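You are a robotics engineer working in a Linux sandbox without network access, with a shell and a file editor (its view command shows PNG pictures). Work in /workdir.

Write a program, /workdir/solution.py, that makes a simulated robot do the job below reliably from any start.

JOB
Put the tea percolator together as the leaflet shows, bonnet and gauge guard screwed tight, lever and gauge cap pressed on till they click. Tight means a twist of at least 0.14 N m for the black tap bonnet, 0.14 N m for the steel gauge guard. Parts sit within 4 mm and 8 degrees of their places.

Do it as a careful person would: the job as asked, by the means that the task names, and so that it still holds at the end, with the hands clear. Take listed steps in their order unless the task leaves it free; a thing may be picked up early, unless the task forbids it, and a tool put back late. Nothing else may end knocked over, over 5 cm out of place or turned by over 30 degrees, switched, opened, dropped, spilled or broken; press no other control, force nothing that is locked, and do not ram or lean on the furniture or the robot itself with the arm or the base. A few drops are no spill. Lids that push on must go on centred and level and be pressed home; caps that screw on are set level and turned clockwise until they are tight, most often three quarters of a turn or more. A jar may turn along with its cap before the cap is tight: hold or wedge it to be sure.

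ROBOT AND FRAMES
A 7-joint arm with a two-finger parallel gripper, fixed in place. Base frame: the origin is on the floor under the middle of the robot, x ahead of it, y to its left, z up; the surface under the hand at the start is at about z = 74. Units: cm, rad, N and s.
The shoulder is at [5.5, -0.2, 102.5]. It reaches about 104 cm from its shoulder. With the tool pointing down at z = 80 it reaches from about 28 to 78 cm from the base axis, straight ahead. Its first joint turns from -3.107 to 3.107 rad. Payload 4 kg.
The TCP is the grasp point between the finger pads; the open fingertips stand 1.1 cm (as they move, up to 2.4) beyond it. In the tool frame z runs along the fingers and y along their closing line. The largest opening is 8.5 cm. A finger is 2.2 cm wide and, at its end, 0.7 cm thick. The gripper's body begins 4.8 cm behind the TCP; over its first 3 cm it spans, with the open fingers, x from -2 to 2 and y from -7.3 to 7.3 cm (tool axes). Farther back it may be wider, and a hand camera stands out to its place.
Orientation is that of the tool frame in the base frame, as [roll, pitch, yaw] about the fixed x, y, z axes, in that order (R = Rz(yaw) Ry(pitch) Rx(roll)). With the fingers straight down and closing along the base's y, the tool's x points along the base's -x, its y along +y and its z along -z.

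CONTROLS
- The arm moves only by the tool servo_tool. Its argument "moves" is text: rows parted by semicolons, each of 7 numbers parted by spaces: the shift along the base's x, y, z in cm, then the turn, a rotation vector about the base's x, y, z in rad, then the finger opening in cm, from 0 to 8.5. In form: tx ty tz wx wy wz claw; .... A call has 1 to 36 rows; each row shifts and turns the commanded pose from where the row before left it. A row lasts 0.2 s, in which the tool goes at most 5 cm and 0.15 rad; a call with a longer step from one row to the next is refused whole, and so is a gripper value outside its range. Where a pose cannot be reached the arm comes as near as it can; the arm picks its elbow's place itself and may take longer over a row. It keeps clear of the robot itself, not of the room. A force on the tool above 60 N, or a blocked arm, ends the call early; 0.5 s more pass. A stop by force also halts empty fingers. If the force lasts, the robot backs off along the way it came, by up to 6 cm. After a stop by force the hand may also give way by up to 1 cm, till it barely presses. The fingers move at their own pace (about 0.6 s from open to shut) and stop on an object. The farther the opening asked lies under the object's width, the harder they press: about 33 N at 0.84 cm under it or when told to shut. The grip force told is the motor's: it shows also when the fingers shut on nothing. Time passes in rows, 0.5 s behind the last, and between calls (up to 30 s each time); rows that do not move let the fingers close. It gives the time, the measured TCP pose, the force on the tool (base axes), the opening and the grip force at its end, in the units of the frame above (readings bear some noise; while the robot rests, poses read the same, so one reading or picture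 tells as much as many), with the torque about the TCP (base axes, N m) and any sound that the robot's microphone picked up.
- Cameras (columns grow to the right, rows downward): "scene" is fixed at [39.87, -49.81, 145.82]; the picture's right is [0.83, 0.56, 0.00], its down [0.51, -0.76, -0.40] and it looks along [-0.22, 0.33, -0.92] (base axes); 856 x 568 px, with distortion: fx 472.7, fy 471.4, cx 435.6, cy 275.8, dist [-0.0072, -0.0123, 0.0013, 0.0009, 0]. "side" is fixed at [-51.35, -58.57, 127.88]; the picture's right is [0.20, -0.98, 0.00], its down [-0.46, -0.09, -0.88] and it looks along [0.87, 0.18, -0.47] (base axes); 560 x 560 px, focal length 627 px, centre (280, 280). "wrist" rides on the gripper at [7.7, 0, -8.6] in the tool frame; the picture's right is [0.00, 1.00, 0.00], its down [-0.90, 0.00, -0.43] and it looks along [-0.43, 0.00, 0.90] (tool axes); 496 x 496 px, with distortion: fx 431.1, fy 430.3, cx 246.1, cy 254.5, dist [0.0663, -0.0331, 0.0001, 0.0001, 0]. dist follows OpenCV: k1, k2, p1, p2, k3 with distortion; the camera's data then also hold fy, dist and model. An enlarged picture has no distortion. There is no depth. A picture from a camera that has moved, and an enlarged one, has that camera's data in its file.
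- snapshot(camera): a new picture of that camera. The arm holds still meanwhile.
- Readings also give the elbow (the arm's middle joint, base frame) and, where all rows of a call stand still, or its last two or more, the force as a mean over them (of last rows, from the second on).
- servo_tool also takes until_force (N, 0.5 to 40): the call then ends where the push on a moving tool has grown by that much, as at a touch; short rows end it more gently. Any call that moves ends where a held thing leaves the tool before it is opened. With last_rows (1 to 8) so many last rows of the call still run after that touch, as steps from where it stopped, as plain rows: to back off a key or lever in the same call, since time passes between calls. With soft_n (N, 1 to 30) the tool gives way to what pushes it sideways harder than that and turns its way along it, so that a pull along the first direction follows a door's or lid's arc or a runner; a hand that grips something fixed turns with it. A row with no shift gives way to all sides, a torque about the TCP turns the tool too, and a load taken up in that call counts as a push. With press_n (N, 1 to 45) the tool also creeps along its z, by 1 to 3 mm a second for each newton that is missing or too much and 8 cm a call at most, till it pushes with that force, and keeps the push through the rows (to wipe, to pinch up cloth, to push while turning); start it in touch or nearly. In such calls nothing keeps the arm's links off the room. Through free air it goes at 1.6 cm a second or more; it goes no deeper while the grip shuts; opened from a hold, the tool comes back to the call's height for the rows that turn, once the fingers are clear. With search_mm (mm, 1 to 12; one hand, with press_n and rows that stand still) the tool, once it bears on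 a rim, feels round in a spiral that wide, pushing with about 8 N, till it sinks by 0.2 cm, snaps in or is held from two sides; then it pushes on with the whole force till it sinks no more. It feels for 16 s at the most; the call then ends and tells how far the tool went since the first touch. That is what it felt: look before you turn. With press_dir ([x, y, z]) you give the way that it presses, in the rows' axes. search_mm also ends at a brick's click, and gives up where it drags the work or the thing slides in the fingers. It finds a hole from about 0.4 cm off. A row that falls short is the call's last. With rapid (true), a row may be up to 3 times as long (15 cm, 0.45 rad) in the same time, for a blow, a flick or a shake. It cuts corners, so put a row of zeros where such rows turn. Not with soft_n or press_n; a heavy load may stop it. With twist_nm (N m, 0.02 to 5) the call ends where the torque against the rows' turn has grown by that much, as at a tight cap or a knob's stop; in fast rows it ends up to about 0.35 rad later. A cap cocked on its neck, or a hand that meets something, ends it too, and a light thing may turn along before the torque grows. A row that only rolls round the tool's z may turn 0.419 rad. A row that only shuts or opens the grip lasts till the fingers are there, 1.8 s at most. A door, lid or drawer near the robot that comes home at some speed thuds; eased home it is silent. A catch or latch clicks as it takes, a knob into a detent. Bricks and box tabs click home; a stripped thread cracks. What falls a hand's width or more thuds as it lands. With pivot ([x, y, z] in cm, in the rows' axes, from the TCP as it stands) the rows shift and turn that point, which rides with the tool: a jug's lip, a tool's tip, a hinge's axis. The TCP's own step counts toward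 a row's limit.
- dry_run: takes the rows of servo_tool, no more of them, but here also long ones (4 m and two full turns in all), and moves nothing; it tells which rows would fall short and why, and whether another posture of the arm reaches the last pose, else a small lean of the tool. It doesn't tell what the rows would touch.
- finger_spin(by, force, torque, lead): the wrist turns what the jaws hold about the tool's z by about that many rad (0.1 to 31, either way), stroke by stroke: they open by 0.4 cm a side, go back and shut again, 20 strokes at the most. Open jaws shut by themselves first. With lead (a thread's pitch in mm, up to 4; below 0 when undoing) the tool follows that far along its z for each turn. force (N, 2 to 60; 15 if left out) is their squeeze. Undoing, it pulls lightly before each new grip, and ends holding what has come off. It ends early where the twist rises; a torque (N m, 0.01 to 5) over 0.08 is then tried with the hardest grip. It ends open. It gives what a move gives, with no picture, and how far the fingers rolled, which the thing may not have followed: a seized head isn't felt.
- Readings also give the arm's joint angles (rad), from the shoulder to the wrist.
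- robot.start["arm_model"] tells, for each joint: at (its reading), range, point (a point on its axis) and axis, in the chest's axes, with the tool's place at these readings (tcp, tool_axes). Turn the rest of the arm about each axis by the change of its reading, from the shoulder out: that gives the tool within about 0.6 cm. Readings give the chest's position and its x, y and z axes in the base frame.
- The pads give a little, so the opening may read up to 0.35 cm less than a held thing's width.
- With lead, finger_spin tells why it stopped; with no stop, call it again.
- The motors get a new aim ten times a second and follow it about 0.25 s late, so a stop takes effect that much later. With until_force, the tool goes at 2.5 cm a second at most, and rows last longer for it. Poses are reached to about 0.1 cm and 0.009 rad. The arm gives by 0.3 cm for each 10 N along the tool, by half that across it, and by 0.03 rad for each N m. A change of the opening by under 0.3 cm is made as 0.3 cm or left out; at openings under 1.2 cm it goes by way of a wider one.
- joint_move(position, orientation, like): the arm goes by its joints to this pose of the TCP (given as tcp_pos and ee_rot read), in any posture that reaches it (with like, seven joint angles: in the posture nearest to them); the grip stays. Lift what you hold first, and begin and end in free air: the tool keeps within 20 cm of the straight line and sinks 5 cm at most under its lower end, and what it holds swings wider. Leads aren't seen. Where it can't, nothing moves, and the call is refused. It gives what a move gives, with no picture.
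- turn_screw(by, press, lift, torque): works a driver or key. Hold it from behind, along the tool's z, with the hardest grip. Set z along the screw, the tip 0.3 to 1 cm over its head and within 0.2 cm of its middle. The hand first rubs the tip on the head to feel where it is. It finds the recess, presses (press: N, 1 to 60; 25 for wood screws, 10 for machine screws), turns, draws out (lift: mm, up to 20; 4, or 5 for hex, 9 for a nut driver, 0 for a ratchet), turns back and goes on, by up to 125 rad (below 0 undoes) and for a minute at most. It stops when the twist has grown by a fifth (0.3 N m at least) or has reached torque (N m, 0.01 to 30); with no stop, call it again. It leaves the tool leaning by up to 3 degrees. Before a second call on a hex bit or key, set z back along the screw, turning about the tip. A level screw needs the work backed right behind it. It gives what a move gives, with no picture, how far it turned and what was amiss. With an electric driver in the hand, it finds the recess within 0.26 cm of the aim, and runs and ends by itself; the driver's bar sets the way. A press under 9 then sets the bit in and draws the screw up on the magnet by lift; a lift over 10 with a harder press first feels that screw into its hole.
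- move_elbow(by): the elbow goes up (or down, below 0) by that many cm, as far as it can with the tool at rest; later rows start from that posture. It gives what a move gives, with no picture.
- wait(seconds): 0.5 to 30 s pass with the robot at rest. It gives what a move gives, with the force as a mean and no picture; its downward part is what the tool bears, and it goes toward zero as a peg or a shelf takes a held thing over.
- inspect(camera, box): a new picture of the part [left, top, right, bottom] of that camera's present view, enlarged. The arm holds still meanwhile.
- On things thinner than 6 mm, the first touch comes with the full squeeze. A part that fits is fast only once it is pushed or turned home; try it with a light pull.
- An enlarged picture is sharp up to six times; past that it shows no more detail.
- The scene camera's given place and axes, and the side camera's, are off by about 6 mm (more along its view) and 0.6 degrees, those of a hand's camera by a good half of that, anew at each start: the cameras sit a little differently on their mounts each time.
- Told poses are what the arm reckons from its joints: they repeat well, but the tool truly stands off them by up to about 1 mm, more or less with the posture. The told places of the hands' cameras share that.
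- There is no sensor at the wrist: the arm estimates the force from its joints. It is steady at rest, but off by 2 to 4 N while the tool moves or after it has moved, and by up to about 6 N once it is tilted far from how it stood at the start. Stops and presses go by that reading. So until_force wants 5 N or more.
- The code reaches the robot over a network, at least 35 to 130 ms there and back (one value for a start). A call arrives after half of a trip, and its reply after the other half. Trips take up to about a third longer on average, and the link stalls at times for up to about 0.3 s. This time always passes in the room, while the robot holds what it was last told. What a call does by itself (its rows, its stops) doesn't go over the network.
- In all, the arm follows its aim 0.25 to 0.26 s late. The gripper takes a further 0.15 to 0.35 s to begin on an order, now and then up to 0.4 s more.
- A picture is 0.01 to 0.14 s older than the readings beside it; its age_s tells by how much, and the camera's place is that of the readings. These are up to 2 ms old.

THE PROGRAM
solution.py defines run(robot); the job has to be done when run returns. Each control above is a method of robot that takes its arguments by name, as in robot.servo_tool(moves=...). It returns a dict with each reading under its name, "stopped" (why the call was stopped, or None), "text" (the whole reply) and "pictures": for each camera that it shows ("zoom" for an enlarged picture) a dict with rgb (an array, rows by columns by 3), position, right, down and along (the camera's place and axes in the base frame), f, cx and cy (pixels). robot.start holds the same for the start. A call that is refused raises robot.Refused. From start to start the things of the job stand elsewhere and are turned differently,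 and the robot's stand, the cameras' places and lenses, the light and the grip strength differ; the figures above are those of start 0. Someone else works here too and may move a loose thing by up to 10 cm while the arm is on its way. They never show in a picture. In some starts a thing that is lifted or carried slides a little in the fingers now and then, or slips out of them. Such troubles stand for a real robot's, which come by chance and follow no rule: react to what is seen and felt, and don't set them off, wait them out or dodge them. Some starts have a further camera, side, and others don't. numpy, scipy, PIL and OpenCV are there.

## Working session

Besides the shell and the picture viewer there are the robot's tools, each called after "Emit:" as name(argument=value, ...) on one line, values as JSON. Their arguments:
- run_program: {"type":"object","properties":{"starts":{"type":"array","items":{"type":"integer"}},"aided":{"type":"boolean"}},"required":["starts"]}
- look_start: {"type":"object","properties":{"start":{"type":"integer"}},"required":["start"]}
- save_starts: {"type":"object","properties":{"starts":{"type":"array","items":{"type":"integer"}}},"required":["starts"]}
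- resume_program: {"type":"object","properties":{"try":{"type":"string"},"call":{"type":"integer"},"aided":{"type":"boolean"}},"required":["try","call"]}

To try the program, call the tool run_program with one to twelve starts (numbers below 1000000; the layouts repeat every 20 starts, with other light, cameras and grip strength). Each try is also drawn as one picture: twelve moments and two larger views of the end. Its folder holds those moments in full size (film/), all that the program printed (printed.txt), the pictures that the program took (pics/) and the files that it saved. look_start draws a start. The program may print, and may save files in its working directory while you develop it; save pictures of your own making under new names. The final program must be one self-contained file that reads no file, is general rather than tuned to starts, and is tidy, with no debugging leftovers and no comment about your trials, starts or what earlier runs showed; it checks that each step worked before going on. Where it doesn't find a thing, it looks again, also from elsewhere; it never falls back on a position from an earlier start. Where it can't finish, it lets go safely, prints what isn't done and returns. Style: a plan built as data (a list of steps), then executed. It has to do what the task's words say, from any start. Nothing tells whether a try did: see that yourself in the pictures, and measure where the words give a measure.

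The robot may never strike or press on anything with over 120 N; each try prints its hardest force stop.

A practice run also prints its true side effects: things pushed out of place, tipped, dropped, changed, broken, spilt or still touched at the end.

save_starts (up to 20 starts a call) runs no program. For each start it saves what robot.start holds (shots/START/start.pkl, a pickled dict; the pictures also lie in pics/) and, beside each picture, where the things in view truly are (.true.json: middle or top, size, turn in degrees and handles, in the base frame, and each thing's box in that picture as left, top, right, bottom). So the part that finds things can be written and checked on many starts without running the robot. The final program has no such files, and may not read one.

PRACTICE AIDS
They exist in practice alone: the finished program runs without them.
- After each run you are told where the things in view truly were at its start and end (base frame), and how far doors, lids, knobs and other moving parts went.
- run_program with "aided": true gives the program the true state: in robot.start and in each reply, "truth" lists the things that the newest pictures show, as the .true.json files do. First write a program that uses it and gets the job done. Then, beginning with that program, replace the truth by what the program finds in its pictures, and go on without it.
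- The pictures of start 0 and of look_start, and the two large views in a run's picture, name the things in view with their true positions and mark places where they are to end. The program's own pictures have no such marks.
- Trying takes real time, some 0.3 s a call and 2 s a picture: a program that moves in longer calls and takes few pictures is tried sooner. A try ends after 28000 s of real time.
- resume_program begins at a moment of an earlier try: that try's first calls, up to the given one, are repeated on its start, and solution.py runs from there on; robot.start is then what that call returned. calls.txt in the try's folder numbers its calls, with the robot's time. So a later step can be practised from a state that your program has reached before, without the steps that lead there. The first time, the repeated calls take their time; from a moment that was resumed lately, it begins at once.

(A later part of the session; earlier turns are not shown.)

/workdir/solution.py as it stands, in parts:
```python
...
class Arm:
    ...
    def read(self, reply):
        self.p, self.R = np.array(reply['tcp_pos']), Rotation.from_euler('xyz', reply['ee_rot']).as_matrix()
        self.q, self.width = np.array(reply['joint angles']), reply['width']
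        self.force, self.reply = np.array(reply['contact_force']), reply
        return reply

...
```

Emit:
run_program(starts=[320,321,322,323,324,325,326,327,328,329,330,331], aided=true)

```text
start 320: the program ran to its end; ended at 1380 s after 624 calls; force stops 0; side effects: none; picture: runs/064_start320/film.png
truly, at the start (base frame, cm): tea percolator middle [30.8, -31.8, 85.2], turned -135.0 degrees; white valve cup middle [28.6, -55.0, 75.9], turned -134.0 degrees; brass plunger middle [9.9, -38.5, 77.2], turned -134.0 degrees; orange gauge seal middle [14.4, -69.5, 75.2], turned -134.0 degrees; clear gauge tube middle [5.7, -42.8, 78.7], turned -134.0 degrees; steel riser stem middle [-1.7, -51.0, 80.8], turned -134.0 degrees; steel tea basket middle [66.9, -15.4, 76.4], turned -135.0 degrees; steel basket cover middle [57.0, -25.3, 75.7], turned -135.0 degrees; percolator lid middle [49.6, -8.0, 76.8], turned -135.0 degrees; grey drip pan middle [17.9, -51.0, 75.4], turned -134.0 degrees; black tap bonnet middle [23.1, -60.1, 75.8], turned -134.0 degrees; red tap lever middle [18.7, -64.9, 77.5], turned -134.0 degrees; steel gauge guard middle [7.0, -53.0, 78.9], turned -134.0 degrees; blue gauge cap middle [2.4, -57.9, 75.9], turned -134.0 degrees; teal parts tray middle [12.7, -53.6, 75.1], turned -134.0 degrees
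truly, at the end (base frame, cm): tea percolator middle [30.8, -31.8, 85.2], turned -135.0 degrees; white valve cup middle [23.2, -24.0, 85.7], turned -134.0 degrees; brass plunger middle [23.1, -24.0, 87.8], turned -115.0 degrees; orange gauge seal middle [27.4, -28.3, 86.0], turned -96.0 degrees; clear gauge tube middle [27.3, -28.3, 91.1], turned -104.0 degrees; steel riser stem middle [35.7, -36.5, 88.4], turned -104.0 degrees; steel tea basket middle [35.7, -36.5, 91.5], turned -163.0 degrees; percolator lid middle [35.7, -36.6, 98.1], turned -169.0 degrees; grey drip pan middle [23.1, -24.0, 75.8], turned 45.0 degrees; black tap bonnet middle [23.1, -24.0, 86.6], turned -179.0 degrees; red tap lever middle [23.1, -24.0, 91.1], turned -135.0 degrees; steel gauge guard middle [27.4, -28.3, 89.3], turned -104.0 degrees; blue gauge cap middle [27.4, -28.3, 94.5], turned -104.0 degrees
drip pan: it has slipped out; trying again
DROPPED drip pan [ 15.4 -53.8  99.6] [] # 55
drip pan: it has slipped out; trying again
DROPPED drip pan [ 17.4 -46.3  94.7] [] # 119
SLID stem [0.03 0.   0.41] [0.02 0.11 0.45] 0 # 545
real 829 calls 623 q3 1.70 jumps 0

start 321: the program ran to its end; ended at 829 s after 479 calls; force stops 0; side effects: none; picture: runs/064_start321/film.png
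truly, at the start (base frame, cm): tea percolator middle [39.5, 9.0, 85.2], turned -90.0 degrees; white valve cup middle [54.5, -9.0, 75.9], turned -90.0 degrees; brass plunger middle [29.5, -10.0, 77.2], turned -90.0 degrees; orange gauge seal middle [54.2, -29.3, 75.2], turned -90.0 degrees; clear gauge tube middle [29.5, -16.0, 78.7], turned -90.0 degrees; steel riser stem middle [29.8, -27.0, 80.8], turned -90.0 degrees; steel tea basket middle [52.5, 44.0, 76.4], turned -90.0 degrees; steel basket cover middle [52.5, 30.0, 75.7], turned -90.0 degrees; percolator lid middle [35.0, 37.0, 76.8], turned -90.0 degrees; grey drip pan middle [44.0, -13.5, 75.4], turned -90.0 degrees; black tap bonnet middle [54.0, -16.5, 75.8], turned -90.0 degrees; red tap lever middle [54.2, -23.0, 77.5], turned -90.0 degrees; steel gauge guard middle [37.5, -22.5, 78.9], turned -90.0 degrees; blue gauge cap middle [37.5, -29.2, 75.9], turned -90.0 degrees; teal parts tray middle [42.0, -19.0, 75.1], turned -90.0 degrees; striped towel middle [58.4, -48.1, 75.5], its own corners [[71.4, -44.6, 74.1], [46.3, -37.9, 74.1], [46.6, -58.6, 74.1], [71.8, -57.3, 74.4]], 34% lying open
truly, at the end (base frame, cm): tea percolator middle [39.4, 9.0, 85.2], turned -90.0 degrees; white valve cup middle [28.5, 9.0, 85.7], turned -75.0 degrees; brass plunger middle [28.6, 9.0, 87.8], turned -45.0 degrees; orange gauge seal middle [34.6, 9.0, 86.0], turned -60.0 degrees; clear gauge tube middle [34.6, 9.0, 91.1], turned -45.0 degrees; steel riser stem middle [46.3, 9.0, 88.4], turned -29.0 degrees; steel tea basket middle [46.2, 9.0, 91.5], turned -121.0 degrees; steel basket cover middle [46.3, 9.0, 94.2], turned -105.0 degrees; percolator lid middle [46.4, 9.0, 98.1], turned -120.0 degrees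; grey drip pan middle [28.5, 9.1, 75.8], turned -90.0 degrees; black tap bonnet middle [28.5, 9.0, 86.6], turned -75.0 degrees; red tap lever middle [28.5, 9.0, 91.1], turned -90.0 degrees; steel gauge guard middle [34.6, 9.0, 89.3], turned -49.0 degrees; blue gauge cap middle [34.6, 9.0, 94.5], turned -30.0 degrees
SLID drip pan [-0.01 -0.    0.11] [0.03 0.03 0.13] 1 # 63
SLID stem [-0.05 -0.01  1.3 ] [-0.02 -0.01  1.31] 0 # 399
SLID basket [-0.01 -0.    0.26] [-0.03  0.04  0.19] 0 # 424
real 597 calls 479 q3 2.41 jumps 0

start 322: the program ran to its end; ended at 816 s after 486 calls; force stops 0; side effects: none; picture: runs/064_start322/film.png
truly, at the start (base frame, cm): tea percolator middle [38.6, -40.4, 85.2], turned -132.0 degrees; white valve cup middle [35.7, -62.6, 75.9], turned -135.0 degrees; brass plunger middle [17.3, -45.6, 77.2], turned -135.0 degrees; orange gauge seal middle [21.2, -76.7, 75.2], turned -135.0 degrees; clear gauge tube middle [13.1, -49.8, 78.7], turned -135.0 degrees; steel riser stem middle [5.5, -57.8, 80.8], turned -135.0 degrees; steel tea basket middle [75.6, -20.9, 76.4], turned 51.0 degrees; steel basket cover middle [65.1, -32.1, 75.7], turned 25.0 degrees; percolator lid middle [56.7, -14.2, 76.8], turned -134.0 degrees; grey drip pan middle [25.1, -58.3, 75.4], turned -135.0 degrees; black tap bonnet middle [30.1, -67.5, 75.8], turned -135.0 degrees; red tap lever middle [25.6, -72.3, 77.5], turned -135.0 degrees; steel gauge guard middle [14.2, -60.1, 78.9], turned -135.0 degrees; blue gauge cap middle [9.4, -64.8, 75.9], turned -135.0 degrees; teal parts tray middle [19.8, -60.8, 75.1], turned -135.0 degrees; teal parts tray middle [61.7, -19.0, 74.7], turned -134.0 degrees
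truly, at the end (base frame, cm): tea percolator middle [38.6, -40.3, 85.2], turned -132.0 degrees; white valve cup middle [30.5, -33.1, 85.7], turned -135.0 degrees; brass plunger middle [30.5, -33.0, 87.8], turned -120.0 degrees; orange gauge seal middle [35.0, -37.1, 86.0], turned -120.0 degrees; clear gauge tube middle [34.9, -37.0, 91.1], turned -120.0 degrees; steel riser stem middle [43.6, -44.9, 88.4], turned -105.0 degrees; steel tea basket middle [43.6, -44.9, 91.5], turned 21.0 degrees; percolator lid middle [43.5, -45.0, 98.1], turned -164.0 degrees; grey drip pan middle [30.5, -33.0, 75.8], turned -132.0 degrees; black tap bonnet middle [30.5, -33.0, 86.6], turned -165.0 degrees; red tap lever middle [30.5, -33.0, 91.1], turned -131.0 degrees; steel gauge guard middle [35.0, -37.1, 89.3], turned -119.0 degrees; blue gauge cap middle [35.0, -37.1, 94.5], turned -120.0 degrees
real 589 calls 486 q3 1.56 jumps 0

start 323: the program ran to its end; ended at 807 s after 482 calls; force stops 0; side effects: none; picture: runs/064_start323/film.png
truly, at the start (base frame, cm): tea percolator middle [30.7, -39.2, 85.2], turned -135.0 degrees; white valve cup middle [28.7, -62.6, 75.9], turned -135.0 degrees; brass plunger middle [10.3, -45.6, 77.2], turned -135.0 degrees; orange gauge seal middle [14.1, -76.7, 75.2], turned -135.0 degrees; clear gauge tube middle [6.0, -49.8, 78.7], turned -135.0 degrees; steel riser stem middle [-1.5, -57.8, 80.8], turned -135.0 degrees; steel tea basket middle [67.5, -23.5, 76.4], turned -124.0 degrees; steel basket cover middle [54.0, -36.2, 75.7], turned 25.0 degrees; percolator lid middle [47.4, -16.2, 76.8], turned -135.0 degrees; grey drip pan middle [18.1, -58.3, 75.4], turned -135.0 degrees; black tap bonnet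 middle [23.0, -67.5, 75.8], turned -135.0 degrees; red tap lever middle [18.6, -72.3, 77.5], turned -135.0 degrees; steel gauge guard middle [7.1, -60.1, 78.9], turned -135.0 degrees; blue gauge cap middle [2.4, -64.8, 75.9], turned -135.0 degrees; teal parts tray middle [52.3, -21.2, 74.7], turned -135.0 degrees; teal parts tray middle [12.8, -60.8, 75.1], turned -135.0 degrees
truly, at the end (base frame, cm): tea percolator middle [30.7, -39.1, 85.2], turned -135.0 degrees; white valve cup middle [22.9, -31.4, 85.7], turned -135.0 degrees; brass plunger middle [22.9, -31.3, 87.8], turned -120.0 degrees; orange gauge seal middle [27.3, -35.7, 86.0], turned -145.0 degrees; clear gauge tube middle [27.3, -35.6, 91.1], turned -104.0 degrees; steel riser stem middle [35.5, -44.0, 88.4], turned -105.0 degrees; steel tea basket middle [35.5, -43.9, 91.5], turned -139.0 degrees; percolator lid middle [35.5, -43.9, 98.1], turned -148.0 degrees; grey drip pan middle [23.1, -31.3, 75.8], turned -136.0 degrees; black tap bonnet middle [23.0, -31.3, 86.6], turned -119.0 degrees; red tap lever middle [23.0, -31.3, 91.1], turned -135.0 degrees; steel gauge guard middle [27.3, -35.7, 89.3], turned -104.0 degrees; blue gauge cap middle [27.3, -35.7, 94.5], turned -105.0 degrees
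SLID seal [-0.05 -0.    0.12] [ 0.04 -0.06  0.  ] 0 # 256
real 606 calls 482 q3 1.74 jumps 0

start 324: the program ran to its end; ended at 806 s after 492 calls; force stops 0; side effects: none; picture: runs/064_start324/film.png
truly, at the start (base frame, cm): tea percolator middle [34.4, -42.7, 85.2], turned -133.0 degrees; white valve cup middle [32.2, -66.1, 75.9], turned -135.0 degrees; brass plunger middle [13.8, -49.1, 77.2], turned -135.0 degrees; orange gauge seal middle [17.6, -80.2, 75.2], turned -135.0 degrees; clear gauge tube middle [9.6, -53.4, 78.7], turned -135.0 degrees; steel riser stem middle [2.0, -61.4, 80.8], turned -135.0 degrees; steel tea basket middle [70.7, -22.4, 76.4], turned 85.0 degrees; steel basket cover middle [61.9, -35.5, 75.7], turned -129.0 degrees; percolator lid middle [52.7, -19.0, 76.8], turned -129.0 degrees; grey drip pan middle [21.6, -61.9, 75.4], turned -135.0 degrees; black tap bonnet middle [26.5, -71.1, 75.8], turned -135.0 degrees; red tap lever middle [22.1, -75.8, 77.5], turned -135.0 degrees; steel gauge guard middle [10.6, -63.6, 78.9], turned -135.0 degrees; blue gauge cap middle [5.9, -68.4, 75.9], turned -135.0 degrees; teal parts tray middle [16.3, -64.3, 75.1], turned -135.0 degrees; teal parts tray middle [58.2, -23.4, 74.7], turned -129.0 degrees
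truly, at the end (base frame, cm): tea percolator middle [34.4, -42.7, 85.2], turned -133.0 degrees; white valve cup middle [26.4, -35.1, 85.7], turned -135.0 degrees; brass plunger middle [26.4, -35.1, 87.8], turned -121.0 degrees; orange gauge seal middle [30.8, -39.4, 86.0], turned -105.0 degrees; clear gauge tube middle [30.8, -39.4, 91.1], turned -135.0 degrees; steel riser stem middle [39.4, -47.4, 88.4], turned -105.0 degrees; steel tea basket middle [39.5, -47.3, 91.5], turned 69.0 degrees; steel basket cover middle [39.4, -47.4, 94.2], turned -145.0 degrees; percolator lid middle [39.5, -47.4, 98.1], turned -144.0 degrees; grey drip pan middle [26.5, -35.2, 75.8], turned -133.0 degrees; black tap bonnet middle [26.5, -35.2, 86.6], turned -119.0 degrees; red tap lever middle [26.5, -35.2, 91.1], turned -133.0 degrees; steel gauge guard middle [30.9, -39.4, 89.3], turned -120.0 degrees; blue gauge cap middle [30.9, -39.4, 94.5], turned -104.0 degrees
SLID drip pan [-0.06 -0.    0.26] [-0.04 -0.03  0.25] 3 # 58
SLID lever [-0.04 -0.    0.12] [-0.18  0.02  0.32] 0 # 227
SLID stem [-0.05  0.    0.38] [-0.07  0.05  0.34] 1 # 410
real 585 calls 492 q3 1.53 jumps 0

start 325: the program ran to its end; ended at 1049 s after 578 calls; force stops 0; side effects: none; picture: runs/064_start325/film.png
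truly, at the start (base frame, cm): tea percolator middle [39.5, -1.0, 85.2], turned -90.0 degrees; white valve cup middle [54.9, -18.9, 75.9], turned -90.0 degrees; brass plunger middle [29.9, -19.8, 77.2], turned -90.0 degrees; orange gauge seal middle [54.5, -39.2, 75.2], turned -90.0 degrees; clear gauge tube middle [29.9, -25.8, 78.7], turned -90.0 degrees; steel riser stem middle [30.2, -36.8, 80.8], turned -90.0 degrees; steel tea basket middle [53.0, 33.9, 76.4], turned -90.0 degrees; steel basket cover middle [53.8, 21.4, 75.7], turned -143.0 degrees; percolator lid middle [35.5, 26.9, 76.8], turned -90.0 degrees; grey drip pan middle [44.4, -23.3, 75.4], turned -90.0 degrees; black tap bonnet middle [54.4, -26.4, 75.8], turned -90.0 degrees; red tap lever middle [54.6, -32.9, 77.5], turned -90.0 degrees; steel gauge guard middle [37.9, -32.3, 78.9], turned -90.0 degrees; blue gauge cap middle [37.8, -39.0, 75.9], turned -90.0 degrees; teal parts tray middle [42.4, -28.8, 75.1], turned -90.0 degrees
truly, at the end (base frame, cm): tea percolator middle [39.4, -0.9, 85.2], turned -91.0 degrees; white valve cup middle [28.5, -0.8, 85.7], turned -76.0 degrees; brass plunger middle [28.5, -0.8, 87.8], turned -47.0 degrees; orange gauge seal middle [34.6, -0.8, 86.0], turned -90.0 degrees; clear gauge tube middle [34.4, -0.9, 91.1], turned -45.0 degrees; steel riser stem middle [46.2, -1.0, 88.4], turned -45.0 degrees; steel tea basket middle [46.2, -1.0, 91.5], turned -116.0 degrees; steel basket cover middle [46.2, -0.9, 94.2], turned -158.0 degrees; percolator lid middle [46.3, -0.9, 98.1], turned -132.0 degrees; grey drip pan middle [28.5, -0.7, 75.8], turned -91.0 degrees; black tap bonnet middle [28.4, -0.8, 86.6], turned -76.0 degrees; red tap lever middle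 [28.4, -0.8, 91.1], turned -90.0 degrees; steel gauge guard middle [34.5, -0.8, 89.3], turned -44.0 degrees; blue gauge cap middle [34.5, -0.8, 94.5], turned -45.0 degrees
SLID bonnet [ 0.06 -0.   -0.09] [ 0.12  0.   -0.14] 1 # 170
guard: it has slipped out; trying again
DROPPED guard [ 37.9 -32.2  87.4] [] # 285
basket: the fingers meet something; trying again
real 685 calls 578 q3 2.44 jumps 0

start 326: the program ran to its end; ended at 803 s after 485 calls; force stops 0; side effects: none; picture: runs/064_start326/film.png
truly, at the start (base frame, cm): tea percolator middle [39.5, -1.0, 85.2], turned -90.0 degrees; white valve cup middle [54.5, -19.0, 75.9], turned -90.0 degrees; brass plunger middle [29.5, -20.0, 77.2], turned -90.0 degrees; orange gauge seal middle [54.2, -39.3, 75.2], turned -90.0 degrees; clear gauge tube middle [29.5, -26.0, 78.7], turned -90.0 degrees; steel riser stem middle [29.8, -37.0, 80.8], turned -90.0 degrees; steel tea basket middle [52.8, 33.4, 76.4], turned -90.0 degrees; steel basket cover middle [54.1, 21.1, 75.7], turned -150.0 degrees; percolator lid middle [35.3, 26.2, 76.8], turned -90.0 degrees; grey drip pan middle [44.0, -23.5, 75.4], turned -90.0 degrees; black tap bonnet middle [54.0, -26.5, 75.8], turned -90.0 degrees; red tap lever middle [54.2, -33.0, 77.5], turned -90.0 degrees; steel gauge guard middle [37.5, -32.5, 78.9], turned -90.0 degrees; blue gauge cap middle [37.5, -39.2, 75.9], turned -90.0 degrees; teal parts tray middle [42.3, 26.3, 74.7], turned -90.0 degrees; leaflet middle [84.9, 30.7, 87.3], turned -89.0 degrees
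truly, at the end (base frame, cm): tea percolator middle [39.4, -1.0, 85.2], turned -90.0 degrees; white valve cup middle [28.5, -0.9, 85.7], turned -71.0 degrees; brass plunger middle [28.5, -0.9, 87.8], turned -59.0 degrees; orange gauge seal middle [34.6, -1.0, 86.0], turned -75.0 degrees; clear gauge tube middle [34.5, -1.0, 91.1], turned -45.0 degrees; steel riser stem middle [46.2, -0.9, 88.4], turned -30.0 degrees; steel tea basket middle [46.1, -0.9, 91.5], turned -114.0 degrees; percolator lid middle [46.3, -1.1, 98.1], turned -120.0 degrees; grey drip pan middle [28.4, -0.9, 75.8], turned -90.0 degrees; black tap bonnet middle [28.4, -0.9, 86.6], turned -75.0 degrees; red tap lever middle [28.4, -0.9, 91.1], turned -89.0 degrees; steel gauge guard middle [34.5, -1.0, 89.3], turned -44.0 degrees; blue gauge cap middle [34.5, -1.0, 94.5], turned -45.0 degrees
real 602 calls 485 q3 2.41 jumps 0

start 327: the program ran to its end; ended at 782 s after 481 calls; force stops 0; side effects: none; picture: runs/064_start327/film.png
truly, at the start (base frame, cm): tea percolator middle [29.0, -37.7, 85.2], turned -138.0 degrees; white valve cup middle [25.1, -59.0, 75.9], turned -135.0 degrees; brass plunger middle [6.7, -42.1, 77.2], turned -135.0 degrees; orange gauge seal middle [10.5, -73.2, 75.2], turned -135.0 degrees; clear gauge tube middle [2.5, -46.3, 78.7], turned -135.0 degrees; steel riser stem middle [-5.1, -54.3, 80.8], turned -135.0 degrees; steel tea basket middle [62.2, -19.1, 76.4], turned -134.0 degrees; steel basket cover middle [52.4, -29.1, 75.7], turned -134.0 degrees; percolator lid middle [44.8, -11.9, 76.8], turned -134.0 degrees; grey drip pan middle [14.5, -54.8, 75.4], turned -135.0 degrees; black tap bonnet middle [19.4, -64.0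, 75.8], turned -135.0 degrees; red tap lever middle [15.0, -68.7, 77.5], turned -135.0 degrees; steel gauge guard middle [3.5, -56.6, 78.9], turned -135.0 degrees; blue gauge cap middle [-1.2, -61.3, 75.9], turned -135.0 degrees; teal parts tray middle [49.8, -16.8, 74.7], turned -134.0 degrees; leaflet middle [81.8, -46.4, 87.3], turned -131.0 degrees
truly, at the end (base frame, cm): tea percolator middle [29.0, -37.6, 85.2], turned -138.0 degrees; white valve cup middle [21.7, -29.5, 85.7], turned -119.0 degrees; brass plunger middle [21.8, -29.4, 87.8], turned -99.0 degrees; orange gauge seal middle [25.7, -34.0, 86.0], turned -135.0 degrees; clear gauge tube middle [25.7, -34.0, 91.1], turned -105.0 degrees; steel riser stem middle [33.7, -42.7, 88.4], turned -106.0 degrees; steel tea basket middle [33.6, -42.7, 91.5], turned -165.0 degrees; steel basket cover middle [33.7, -42.7, 94.2], turned -165.0 degrees; percolator lid middle [33.7, -42.8, 98.1], turned -180.0 degrees; grey drip pan middle [21.7, -29.5, 75.8], turned -138.0 degrees; black tap bonnet middle [21.7, -29.5, 86.6], turned -120.0 degrees; red tap lever middle [21.7, -29.5, 91.1], turned -137.0 degrees; steel gauge guard middle [25.8, -34.0, 89.3], turned -105.0 degrees; blue gauge cap middle [25.8, -34.0, 94.5], turned -105.0 degrees
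SLID bonnet [ 0.04 -0.    0.13] [-0.    0.01  0.1 ] 0 # 167
SLID tube [0.04 0.   0.27] [0.07 0.04 0.26] 0 # 351
SLID stem [0.02 0.01 0.53] [ 0.01 -0.02  0.53] 1 # 402
real 592 calls 481 q3 1.73 jumps 0 lid [-0.26 -0.01  0.  ] tilt 0 yaw 0 age 0;

start 328: the program ran to its end; ended at 789 s after 483 calls; force stops 0; side effects: none; picture: runs/064_start328/film.png
truly, at the start (base frame, cm): tea percolator middle [27.2, -35.7, 85.2], turned -135.0 degrees; white valve cup middle [25.6, -58.6, 75.9], turned -135.0 degrees; brass plunger middle [7.1, -41.8, 77.2], turned -135.0 degrees; orange gauge seal middle [11.1, -72.9, 75.2], turned -135.0 degrees; clear gauge tube middle [2.9, -46.0, 78.7], turned -135.0 degrees; steel riser stem middle [-4.6, -54.1, 80.8], turned -135.0 degrees; steel tea basket middle [60.1, -18.2, 76.4], turned 157.0 degrees; steel basket cover middle [51.3, -30.0, 75.7], turned -135.0 degrees; percolator lid middle [43.8, -12.7, 76.8], turned -135.0 degrees; grey drip pan middle [15.0, -54.4, 75.4], turned -135.0 degrees; black tap bonnet middle [20.0, -63.6, 75.8], turned -135.0 degrees; red tap lever middle [15.6, -68.4, 77.5], turned -135.0 degrees; steel gauge guard middle [4.0, -56.3, 78.9], turned -135.0 degrees; blue gauge cap middle [-0.7, -61.0, 75.9], turned -135.0 degrees; teal parts tray middle [48.8, -17.7, 74.7], turned -135.0 degrees
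truly, at the end (base frame, cm): tea percolator middle [27.2, -35.6, 85.2], turned -135.0 degrees; white valve cup middle [19.5, -27.9, 85.7], turned -135.0 degrees; brass plunger middle [19.6, -27.8, 87.8], turned -120.0 degrees; orange gauge seal middle [23.8, -32.2, 86.0], turned -120.0 degrees; clear gauge tube middle [23.8, -32.1, 91.1], turned -104.0 degrees; steel riser stem middle [32.0, -40.4, 88.4], turned -105.0 degrees; steel tea basket middle [31.9, -40.4, 91.5], turned 142.0 degrees; percolator lid middle [32.0, -40.6, 98.1], turned -163.0 degrees; grey drip pan middle [19.5, -27.8, 75.8], turned -136.0 degrees; black tap bonnet middle [19.5, -27.8, 86.6], turned -90.0 degrees; red tap lever middle [19.5, -27.8, 91.1], turned -134.0 degrees; steel gauge guard middle [23.8, -32.2, 89.3], turned -104.0 degrees; blue gauge cap middle [23.8, -32.2, 94.5], turned -105.0 degrees
SLID drip pan [-0.12 -0.    0.35] [-0.02 -0.04  0.31] 4 # 59
real 593 calls 483 q3 2.03 jumps 0

start 329: the program ran to its end; ended at 814 s after 491 calls; force stops 0; side effects: none; picture: runs/064_start329/film.png
truly, at the start (base frame, cm): tea percolator middle [30.7, -32.1, 85.2], turned -135.0 degrees; white valve cup middle [28.8, -55.2, 75.9], turned -132.0 degrees; brass plunger middle [9.4, -39.3, 77.2], turned -132.0 degrees; orange gauge seal middle [15.1, -70.2, 75.2], turned -132.0 degrees; clear gauge tube middle [5.4, -43.8, 78.7], turned -132.0 degrees; steel riser stem middle [-1.7, -52.3, 80.8], turned -132.0 degrees; steel tea basket middle [68.1, -13.0, 76.4], turned -84.0 degrees; steel basket cover middle [57.1, -25.4, 75.7], turned -135.0 degrees; percolator lid middle [49.8, -8.0, 76.8], turned -135.0 degrees; grey drip pan middle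 [17.9, -51.6, 75.4], turned -132.0 degrees; black tap bonnet middle [23.4, -60.5, 75.8], turned -132.0 degrees; red tap lever middle [19.3, -65.5, 77.5], turned -132.0 degrees; steel gauge guard middle [7.1, -54.0, 78.9], turned -132.0 degrees; blue gauge cap middle [2.7, -59.0, 75.9], turned -132.0 degrees; teal parts tray middle [54.7, -13.0, 74.7], turned -135.0 degrees
truly, at the end (base frame, cm): tea percolator middle [30.7, -32.1, 85.2], turned -135.0 degrees; white valve cup middle [22.9, -24.5, 85.7], turned -135.0 degrees; brass plunger middle [22.9, -24.4, 87.8], turned -115.0 degrees; orange gauge seal middle [27.2, -28.7, 86.0], turned -116.0 degrees; clear gauge tube middle [27.2, -28.7, 91.1], turned -102.0 degrees; steel riser stem middle [35.6, -37.0, 88.4], turned -102.0 degrees; steel tea basket middle [35.5, -37.1, 91.5], turned -114.0 degrees; steel basket cover middle [35.6, -37.0, 94.2], turned -150.0 degrees; percolator lid middle [35.5, -37.0, 98.1], turned -166.0 degrees; grey drip pan middle [22.9, -24.5, 75.8], turned -134.0 degrees; black tap bonnet middle [22.9, -24.4, 86.6], turned -131.0 degrees; red tap lever middle [22.9, -24.4, 91.1], turned -134.0 degrees; steel gauge guard middle [27.2, -28.7, 89.3], turned -100.0 degrees; blue gauge cap middle [27.2, -28.7, 94.5], turned -104.0 degrees
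real 605 calls 491 q3 3.05 jumps 0

start 330: the program ran to its end; ended at 1046 s after 549 calls; force stops 0; side effects: none; picture: runs/064_start330/film.png
truly, at the start (base frame, cm): tea percolator middle [37.8, -25.1, 85.2], turned -135.0 degrees; white valve cup middle [35.9, -48.4, 75.9], turned -134.0 degrees; brass plunger middle [17.2, -31.8, 77.2], turned -134.0 degrees; orange gauge seal middle [21.7, -62.9, 75.2], turned -134.0 degrees; clear gauge tube middle [13.0, -36.2, 78.7], turned -134.0 degrees; steel riser stem middle [5.6, -44.3, 80.8], turned -134.0 degrees; steel tea basket middle [69.7, -6.9, 76.4], turned 48.0 degrees; steel basket cover middle [62.1, -19.8, 75.7], turned 91.0 degrees; percolator lid middle [55.4, -2.0, 76.8], turned -132.0 degrees; grey drip pan middle [25.2, -44.4, 75.4], turned -134.0 degrees; black tap bonnet middle [30.4, -53.5, 75.8], turned -134.0 degrees; red tap lever middle [26.0, -58.3, 77.5], turned -134.0 degrees; steel gauge guard middle [14.3, -46.4, 78.9], turned -134.0 degrees; blue gauge cap middle [9.7, -51.2, 75.9], turned -134.0 degrees; teal parts tray middle [20.0, -47.0, 75.1], turned -134.0 degrees
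truly, at the end (base frame, cm): tea percolator middle [37.8, -24.9, 85.2], turned -135.0 degrees; white valve cup middle [30.1, -17.1, 85.7], turned -115.0 degrees; brass plunger middle [30.1, -17.1, 87.8], turned -100.0 degrees; orange gauge seal middle [34.4, -21.5, 86.0], turned -82.0 degrees; clear gauge tube middle [34.3, -21.5, 91.1], turned -86.0 degrees; steel riser stem middle [42.6, -29.7, 88.4], turned -90.0 degrees; steel tea basket middle [42.5, -29.7, 91.5], turned 35.0 degrees; steel basket cover middle [42.6, -29.8, 94.2], turned 90.0 degrees; percolator lid middle [42.6, -29.8, 98.1], turned -159.0 degrees; grey drip pan middle [30.2, -17.1, 75.8], turned -135.0 degrees; black tap bonnet middle [30.1, -17.1, 86.6], turned -166.0 degrees; red tap lever middle [30.1, -17.1, 91.1], turned -135.0 degrees; steel gauge guard middle [34.4, -21.5, 89.3], turned -100.0 degrees; blue gauge cap middle [34.4, -21.5, 94.5], turned -104.0 degrees
bonnet: it is not where it was; trying again
SLID stem [-0.01  0.    0.44] [0.07 0.07 0.45] 1 # 467
real 692 calls 549 q3 2.61 jumps 0

start 331: the program ran to its end; ended at 827 s after 492 calls; force stops 0; side effects: none; picture: runs/064_start331/film.png
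truly, at the start (base frame, cm): tea percolator middle [34.3, -28.6, 85.2], turned -135.0 degrees; white valve cup middle [32.2, -52.0, 75.9], turned -135.0 degrees; brass plunger middle [13.8, -35.0, 77.2], turned -135.0 degrees; orange gauge seal middle [17.6, -66.1, 75.2], turned -135.0 degrees; clear gauge tube middle [9.6, -39.2, 78.7], turned -135.0 degrees; steel riser stem middle [2.0, -47.2, 80.8], turned -135.0 degrees; steel tea basket middle [68.7, -10.0, 76.4], turned 12.0 degrees; steel basket cover middle [61.6, -21.3, 75.7], turned 132.0 degrees; percolator lid middle [50.9, -5.6, 76.8], turned -135.0 degrees; grey drip pan middle [21.6, -47.7, 75.4], turned -135.0 degrees; black tap bonnet middle [26.5, -56.9, 75.8], turned -135.0 degrees; red tap lever middle [22.1, -61.7, 77.5], turned -135.0 degrees; steel gauge guard middle [10.6, -49.5, 78.9], turned -135.0 degrees; blue gauge cap middle [5.9, -54.2, 75.9], turned -135.0 degrees; teal parts tray middle [55.9, -10.6, 74.7], turned -135.0 degrees
truly, at the end (base frame, cm): tea percolator middle [34.2, -28.6, 85.2], turned -135.0 degrees; white valve cup middle [26.4, -20.8, 85.7], turned -120.0 degrees; brass plunger middle [26.5, -20.8, 87.8], turned -105.0 degrees; orange gauge seal middle [30.8, -25.2, 86.0], turned -135.0 degrees; clear gauge tube middle [30.9, -25.2, 91.1], turned -105.0 degrees; steel riser stem middle [39.0, -33.4, 88.4], turned -90.0 degrees; steel tea basket middle [39.0, -33.4, 91.5], turned -20.0 degrees; steel basket cover middle [39.1, -33.4, 94.2], turned 116.0 degrees; percolator lid middle [39.1, -33.4, 98.1], turned -165.0 degrees; grey drip pan middle [26.5, -20.7, 75.8], turned -134.0 degrees; black tap bonnet middle [26.5, -20.8, 86.6], turned -135.0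 degrees; red tap lever middle [26.5, -20.8, 91.1], turned -134.0 degrees; steel gauge guard middle [30.8, -25.1, 89.3], turned -111.0 degrees; blue gauge cap middle [30.8, -25.1, 94.5], turned -90.0 degrees
SLID bonnet [ 0.03 -0.    0.21] [-0.06 -0.    0.18] 0 # 164
SLID stem [-0.02 -0.    0.72] [-0.07 -0.04  0.64] 0 # 408
real 613 calls 492 q3 1.76 jumps 0
```

```bash
cd /workdir; cat final.sh; ./final.sh; wc -l solution.py; grep -cE "LOG|#DEV" solution.py; awk 'length>120' solution.py | wc -l; python -m pyflakes solution.py 2>&1 | head; grep -n "Stuck" solution.py | head -20; grep -niE "truth|start[0-9]|open\(|pickle" solution.py | head
```

```text
#!/bin/bash
cd /workdir/src; cat a_base.py b_shapes.py c_vision.py c2_search.py d_arm.py f_job.py | grep -v '#DEV$' | python3 -c "
import sys,re
s=sys.stdin.read().rstrip()+'\n'
s=re.sub(r'\n{4,}','\n\n\n',s)
s=re.sub(r'(?<!\n)\n\n(?=(class |def |@dataclass))','\n\n\n',s)
print(s,end='')" > ${1:-../solution.py}; python3 -m py_compile ${1:-../solution.py}
1766 solution.py
0
0
python3.13: No module named pyflakes
20:class Stuck(Exception):
1622:        raise Stuck('it jams on its thread' if turned < full - .5 else 'it does not get tight')
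1637:        raise Stuck('it does not get tight')
1671:            raise Stuck('it is not found')
1686:        raise Stuck('it does not stay on its foot')
1748:        raise Stuck('it keeps going wrong')
1758:            except (Stuck, Trouble) as why:
```

```bash
cd /workdir; cp solution.py dev/final_v3.py; python - <<'E'
import ast,re
src=open('solution.py').read()
t=ast.parse(src)
names=[]
for n in ast.walk(t):
    if isinstance(n,(ast.FunctionDef,ast.ClassDef)): names.append(n.name)
for n in t.body:
    if isinstance(n,ast.Assign):
        for x in n.targets:
            for y in ast.walk(x):
                if isinstance(y,ast.Name): names.append(y.id)
    if isinstance(n,(ast.Import,ast.ImportFrom)):
        for a in n.names: names.append((a.asname or a.name).split('.')[0])
for n in set(names):
    if len(re.findall(r'\b'+re.escape(n)+r'\b',src))<2: print('unused',n)
E
sed -n 1,60p solution.py; sed -n 1690,1766p solution.py
```

```text
"""Puts the tea percolator together in the order of its leaflet. Units: cm, rad, N."""
from copy import copy
from dataclasses import dataclass, field, replace
from functools import cached_property
from itertools import product

import cv2
import numpy as np
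from scipy.optimize import least_squares
from scipy.spatial.distance import cdist
from scipy.spatial.transform import Rotation

UP = np.array([0., 0., 1.])


class Trouble(Exception):
    """Something did not go as it should; the step may be tried again."""


class Stuck(Exception):
    """A step cannot be finished."""


def ranked(scored):
    return sorted(scored, key=lambda item: -item[0])


def best(scored):
    return ranked(scored)[0]


def turn(vector):
    return Rotation.from_rotvec(vector).as_matrix()


def turn_between(start, end):
    return Rotation.from_matrix(end @ start.T).as_rotvec()


def wrap(angle):
    return (angle + np.pi) % (2 * np.pi) - np.pi


def heading(vector):
    return np.arctan2(vector[1], vector[0])


def tool(azimuth, lean=0.):
    """Fingers down, the hand camera on the side `azimuth`, the hand leaning to that side."""
    return turn(azimuth * UP) @ turn([0, lean, 0]) @ np.diag([1., -1, -1])


# An outline is an array of edge points, each with the edge's direction.


def line(a, b, n=12):
    a, b = np.array(a, float), np.array(b, float)
    along = (np.arange(n)[:, None] + .5) / n
    return np.hstack([a + along * (b - a), np.tile((b - a) / np.linalg.norm(b - a), (n, 1))])

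        entry, end = self.measure(step)
        thing = self.loose[step.part]
        if step.finish == 'set' and not step.push and np.linalg.norm(thing.p - end - step.seat * UP) < .8 * step.play:
            self.fitted[step.part] = self.loose.pop(step.part)
            return
        goal = self.take(step, end)
        self.carry(step, goal, entry)
        self.arm.heard.clear()
        self.lower(step, goal, entry, end)
        if step.finish == 'screw':
            self.screw(step, end)
        elif step.finish == 'click':
            self.click(step)
        elif step.push:
            self.press(step.push)
        self.release(step, goal)

    def let_go(self, step, put_back):
        """Frees the hand after trouble: what it holds goes back to where it came from."""
        arm = self.arm
        arm.move(rest=3)
        try:
            if put_back and self.held and self.holding():
                self.lift(max(step.mouth + 1 - self.level(), .5))
                held = self.held_thing()
                if step.sideways and np.linalg.norm(self.body.local(held.p) - (TAP, 0, 0)) < 9:
                    self.feel(arm.p + self.way_out(held.R), arm.R)
                self.put_down(step, self.origin)
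        except Trouble as why:
            print(f'{step.part}: {why}')
            if self.held and self.holding():
                arm.move(np.r_[arm.p[:2], TABLE], step=.5, until_force=6)
        if self.held:
            last = self.held_thing()
            self.fallen.add(step.part)
            if last.p[2] > TABLE + step.seat - 1 and abs(self.body.local(last.middle)[1]) < 2:
                self.traces[step.part].insert(0, Thing(last.shape, np.r_[last.p[:2], TABLE + step.seat], last.R))
        if self.grip:
            self.open_hand(1.6)
        arm.move(arm.p + 4 * UP)

    def do(self, step):
        for attempt in range(ATTEMPTS):
            try:
                if attempt and abs(self.arm.q[2]) > 1.2:
                    self.unwind(self.arm.p, self.arm.R)
                if attempt or not self.views:
                    self.find_body()
                if not self.views:
                    self.measure(step)
                    self.survey()
                return self.perform(step)
            except (Trouble, ValueError, cv2.error) as why:
                print(f'{step.part}: {why}; trying again')
                self.wary = True
                self.let_go(step, True)
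                if step.part in self.fitted:
                    return
        raise Stuck('it keeps going wrong')

    def run(self):
        for _ in range(4):
            if self.arm.calibrate():
                break
            self.arm.move(self.arm.p + (5, 3, 1), turn(.4 * UP) @ self.arm.R)
        for number, step in enumerate(PLAN):
            try:
                self.do(step)
            except (Stuck, Trouble) as why:
                print(f'{step.part}: {why}. Not done:', ', '.join(rest.part for rest in PLAN[number:]))
                self.let_go(step, False)
                break
        self.arm.move(self.arm.within_reach(np.r_[self.arm.p[:2], self.cruise() + 4], self.arm.R))


def run(robot):
    Job(robot).run()
```

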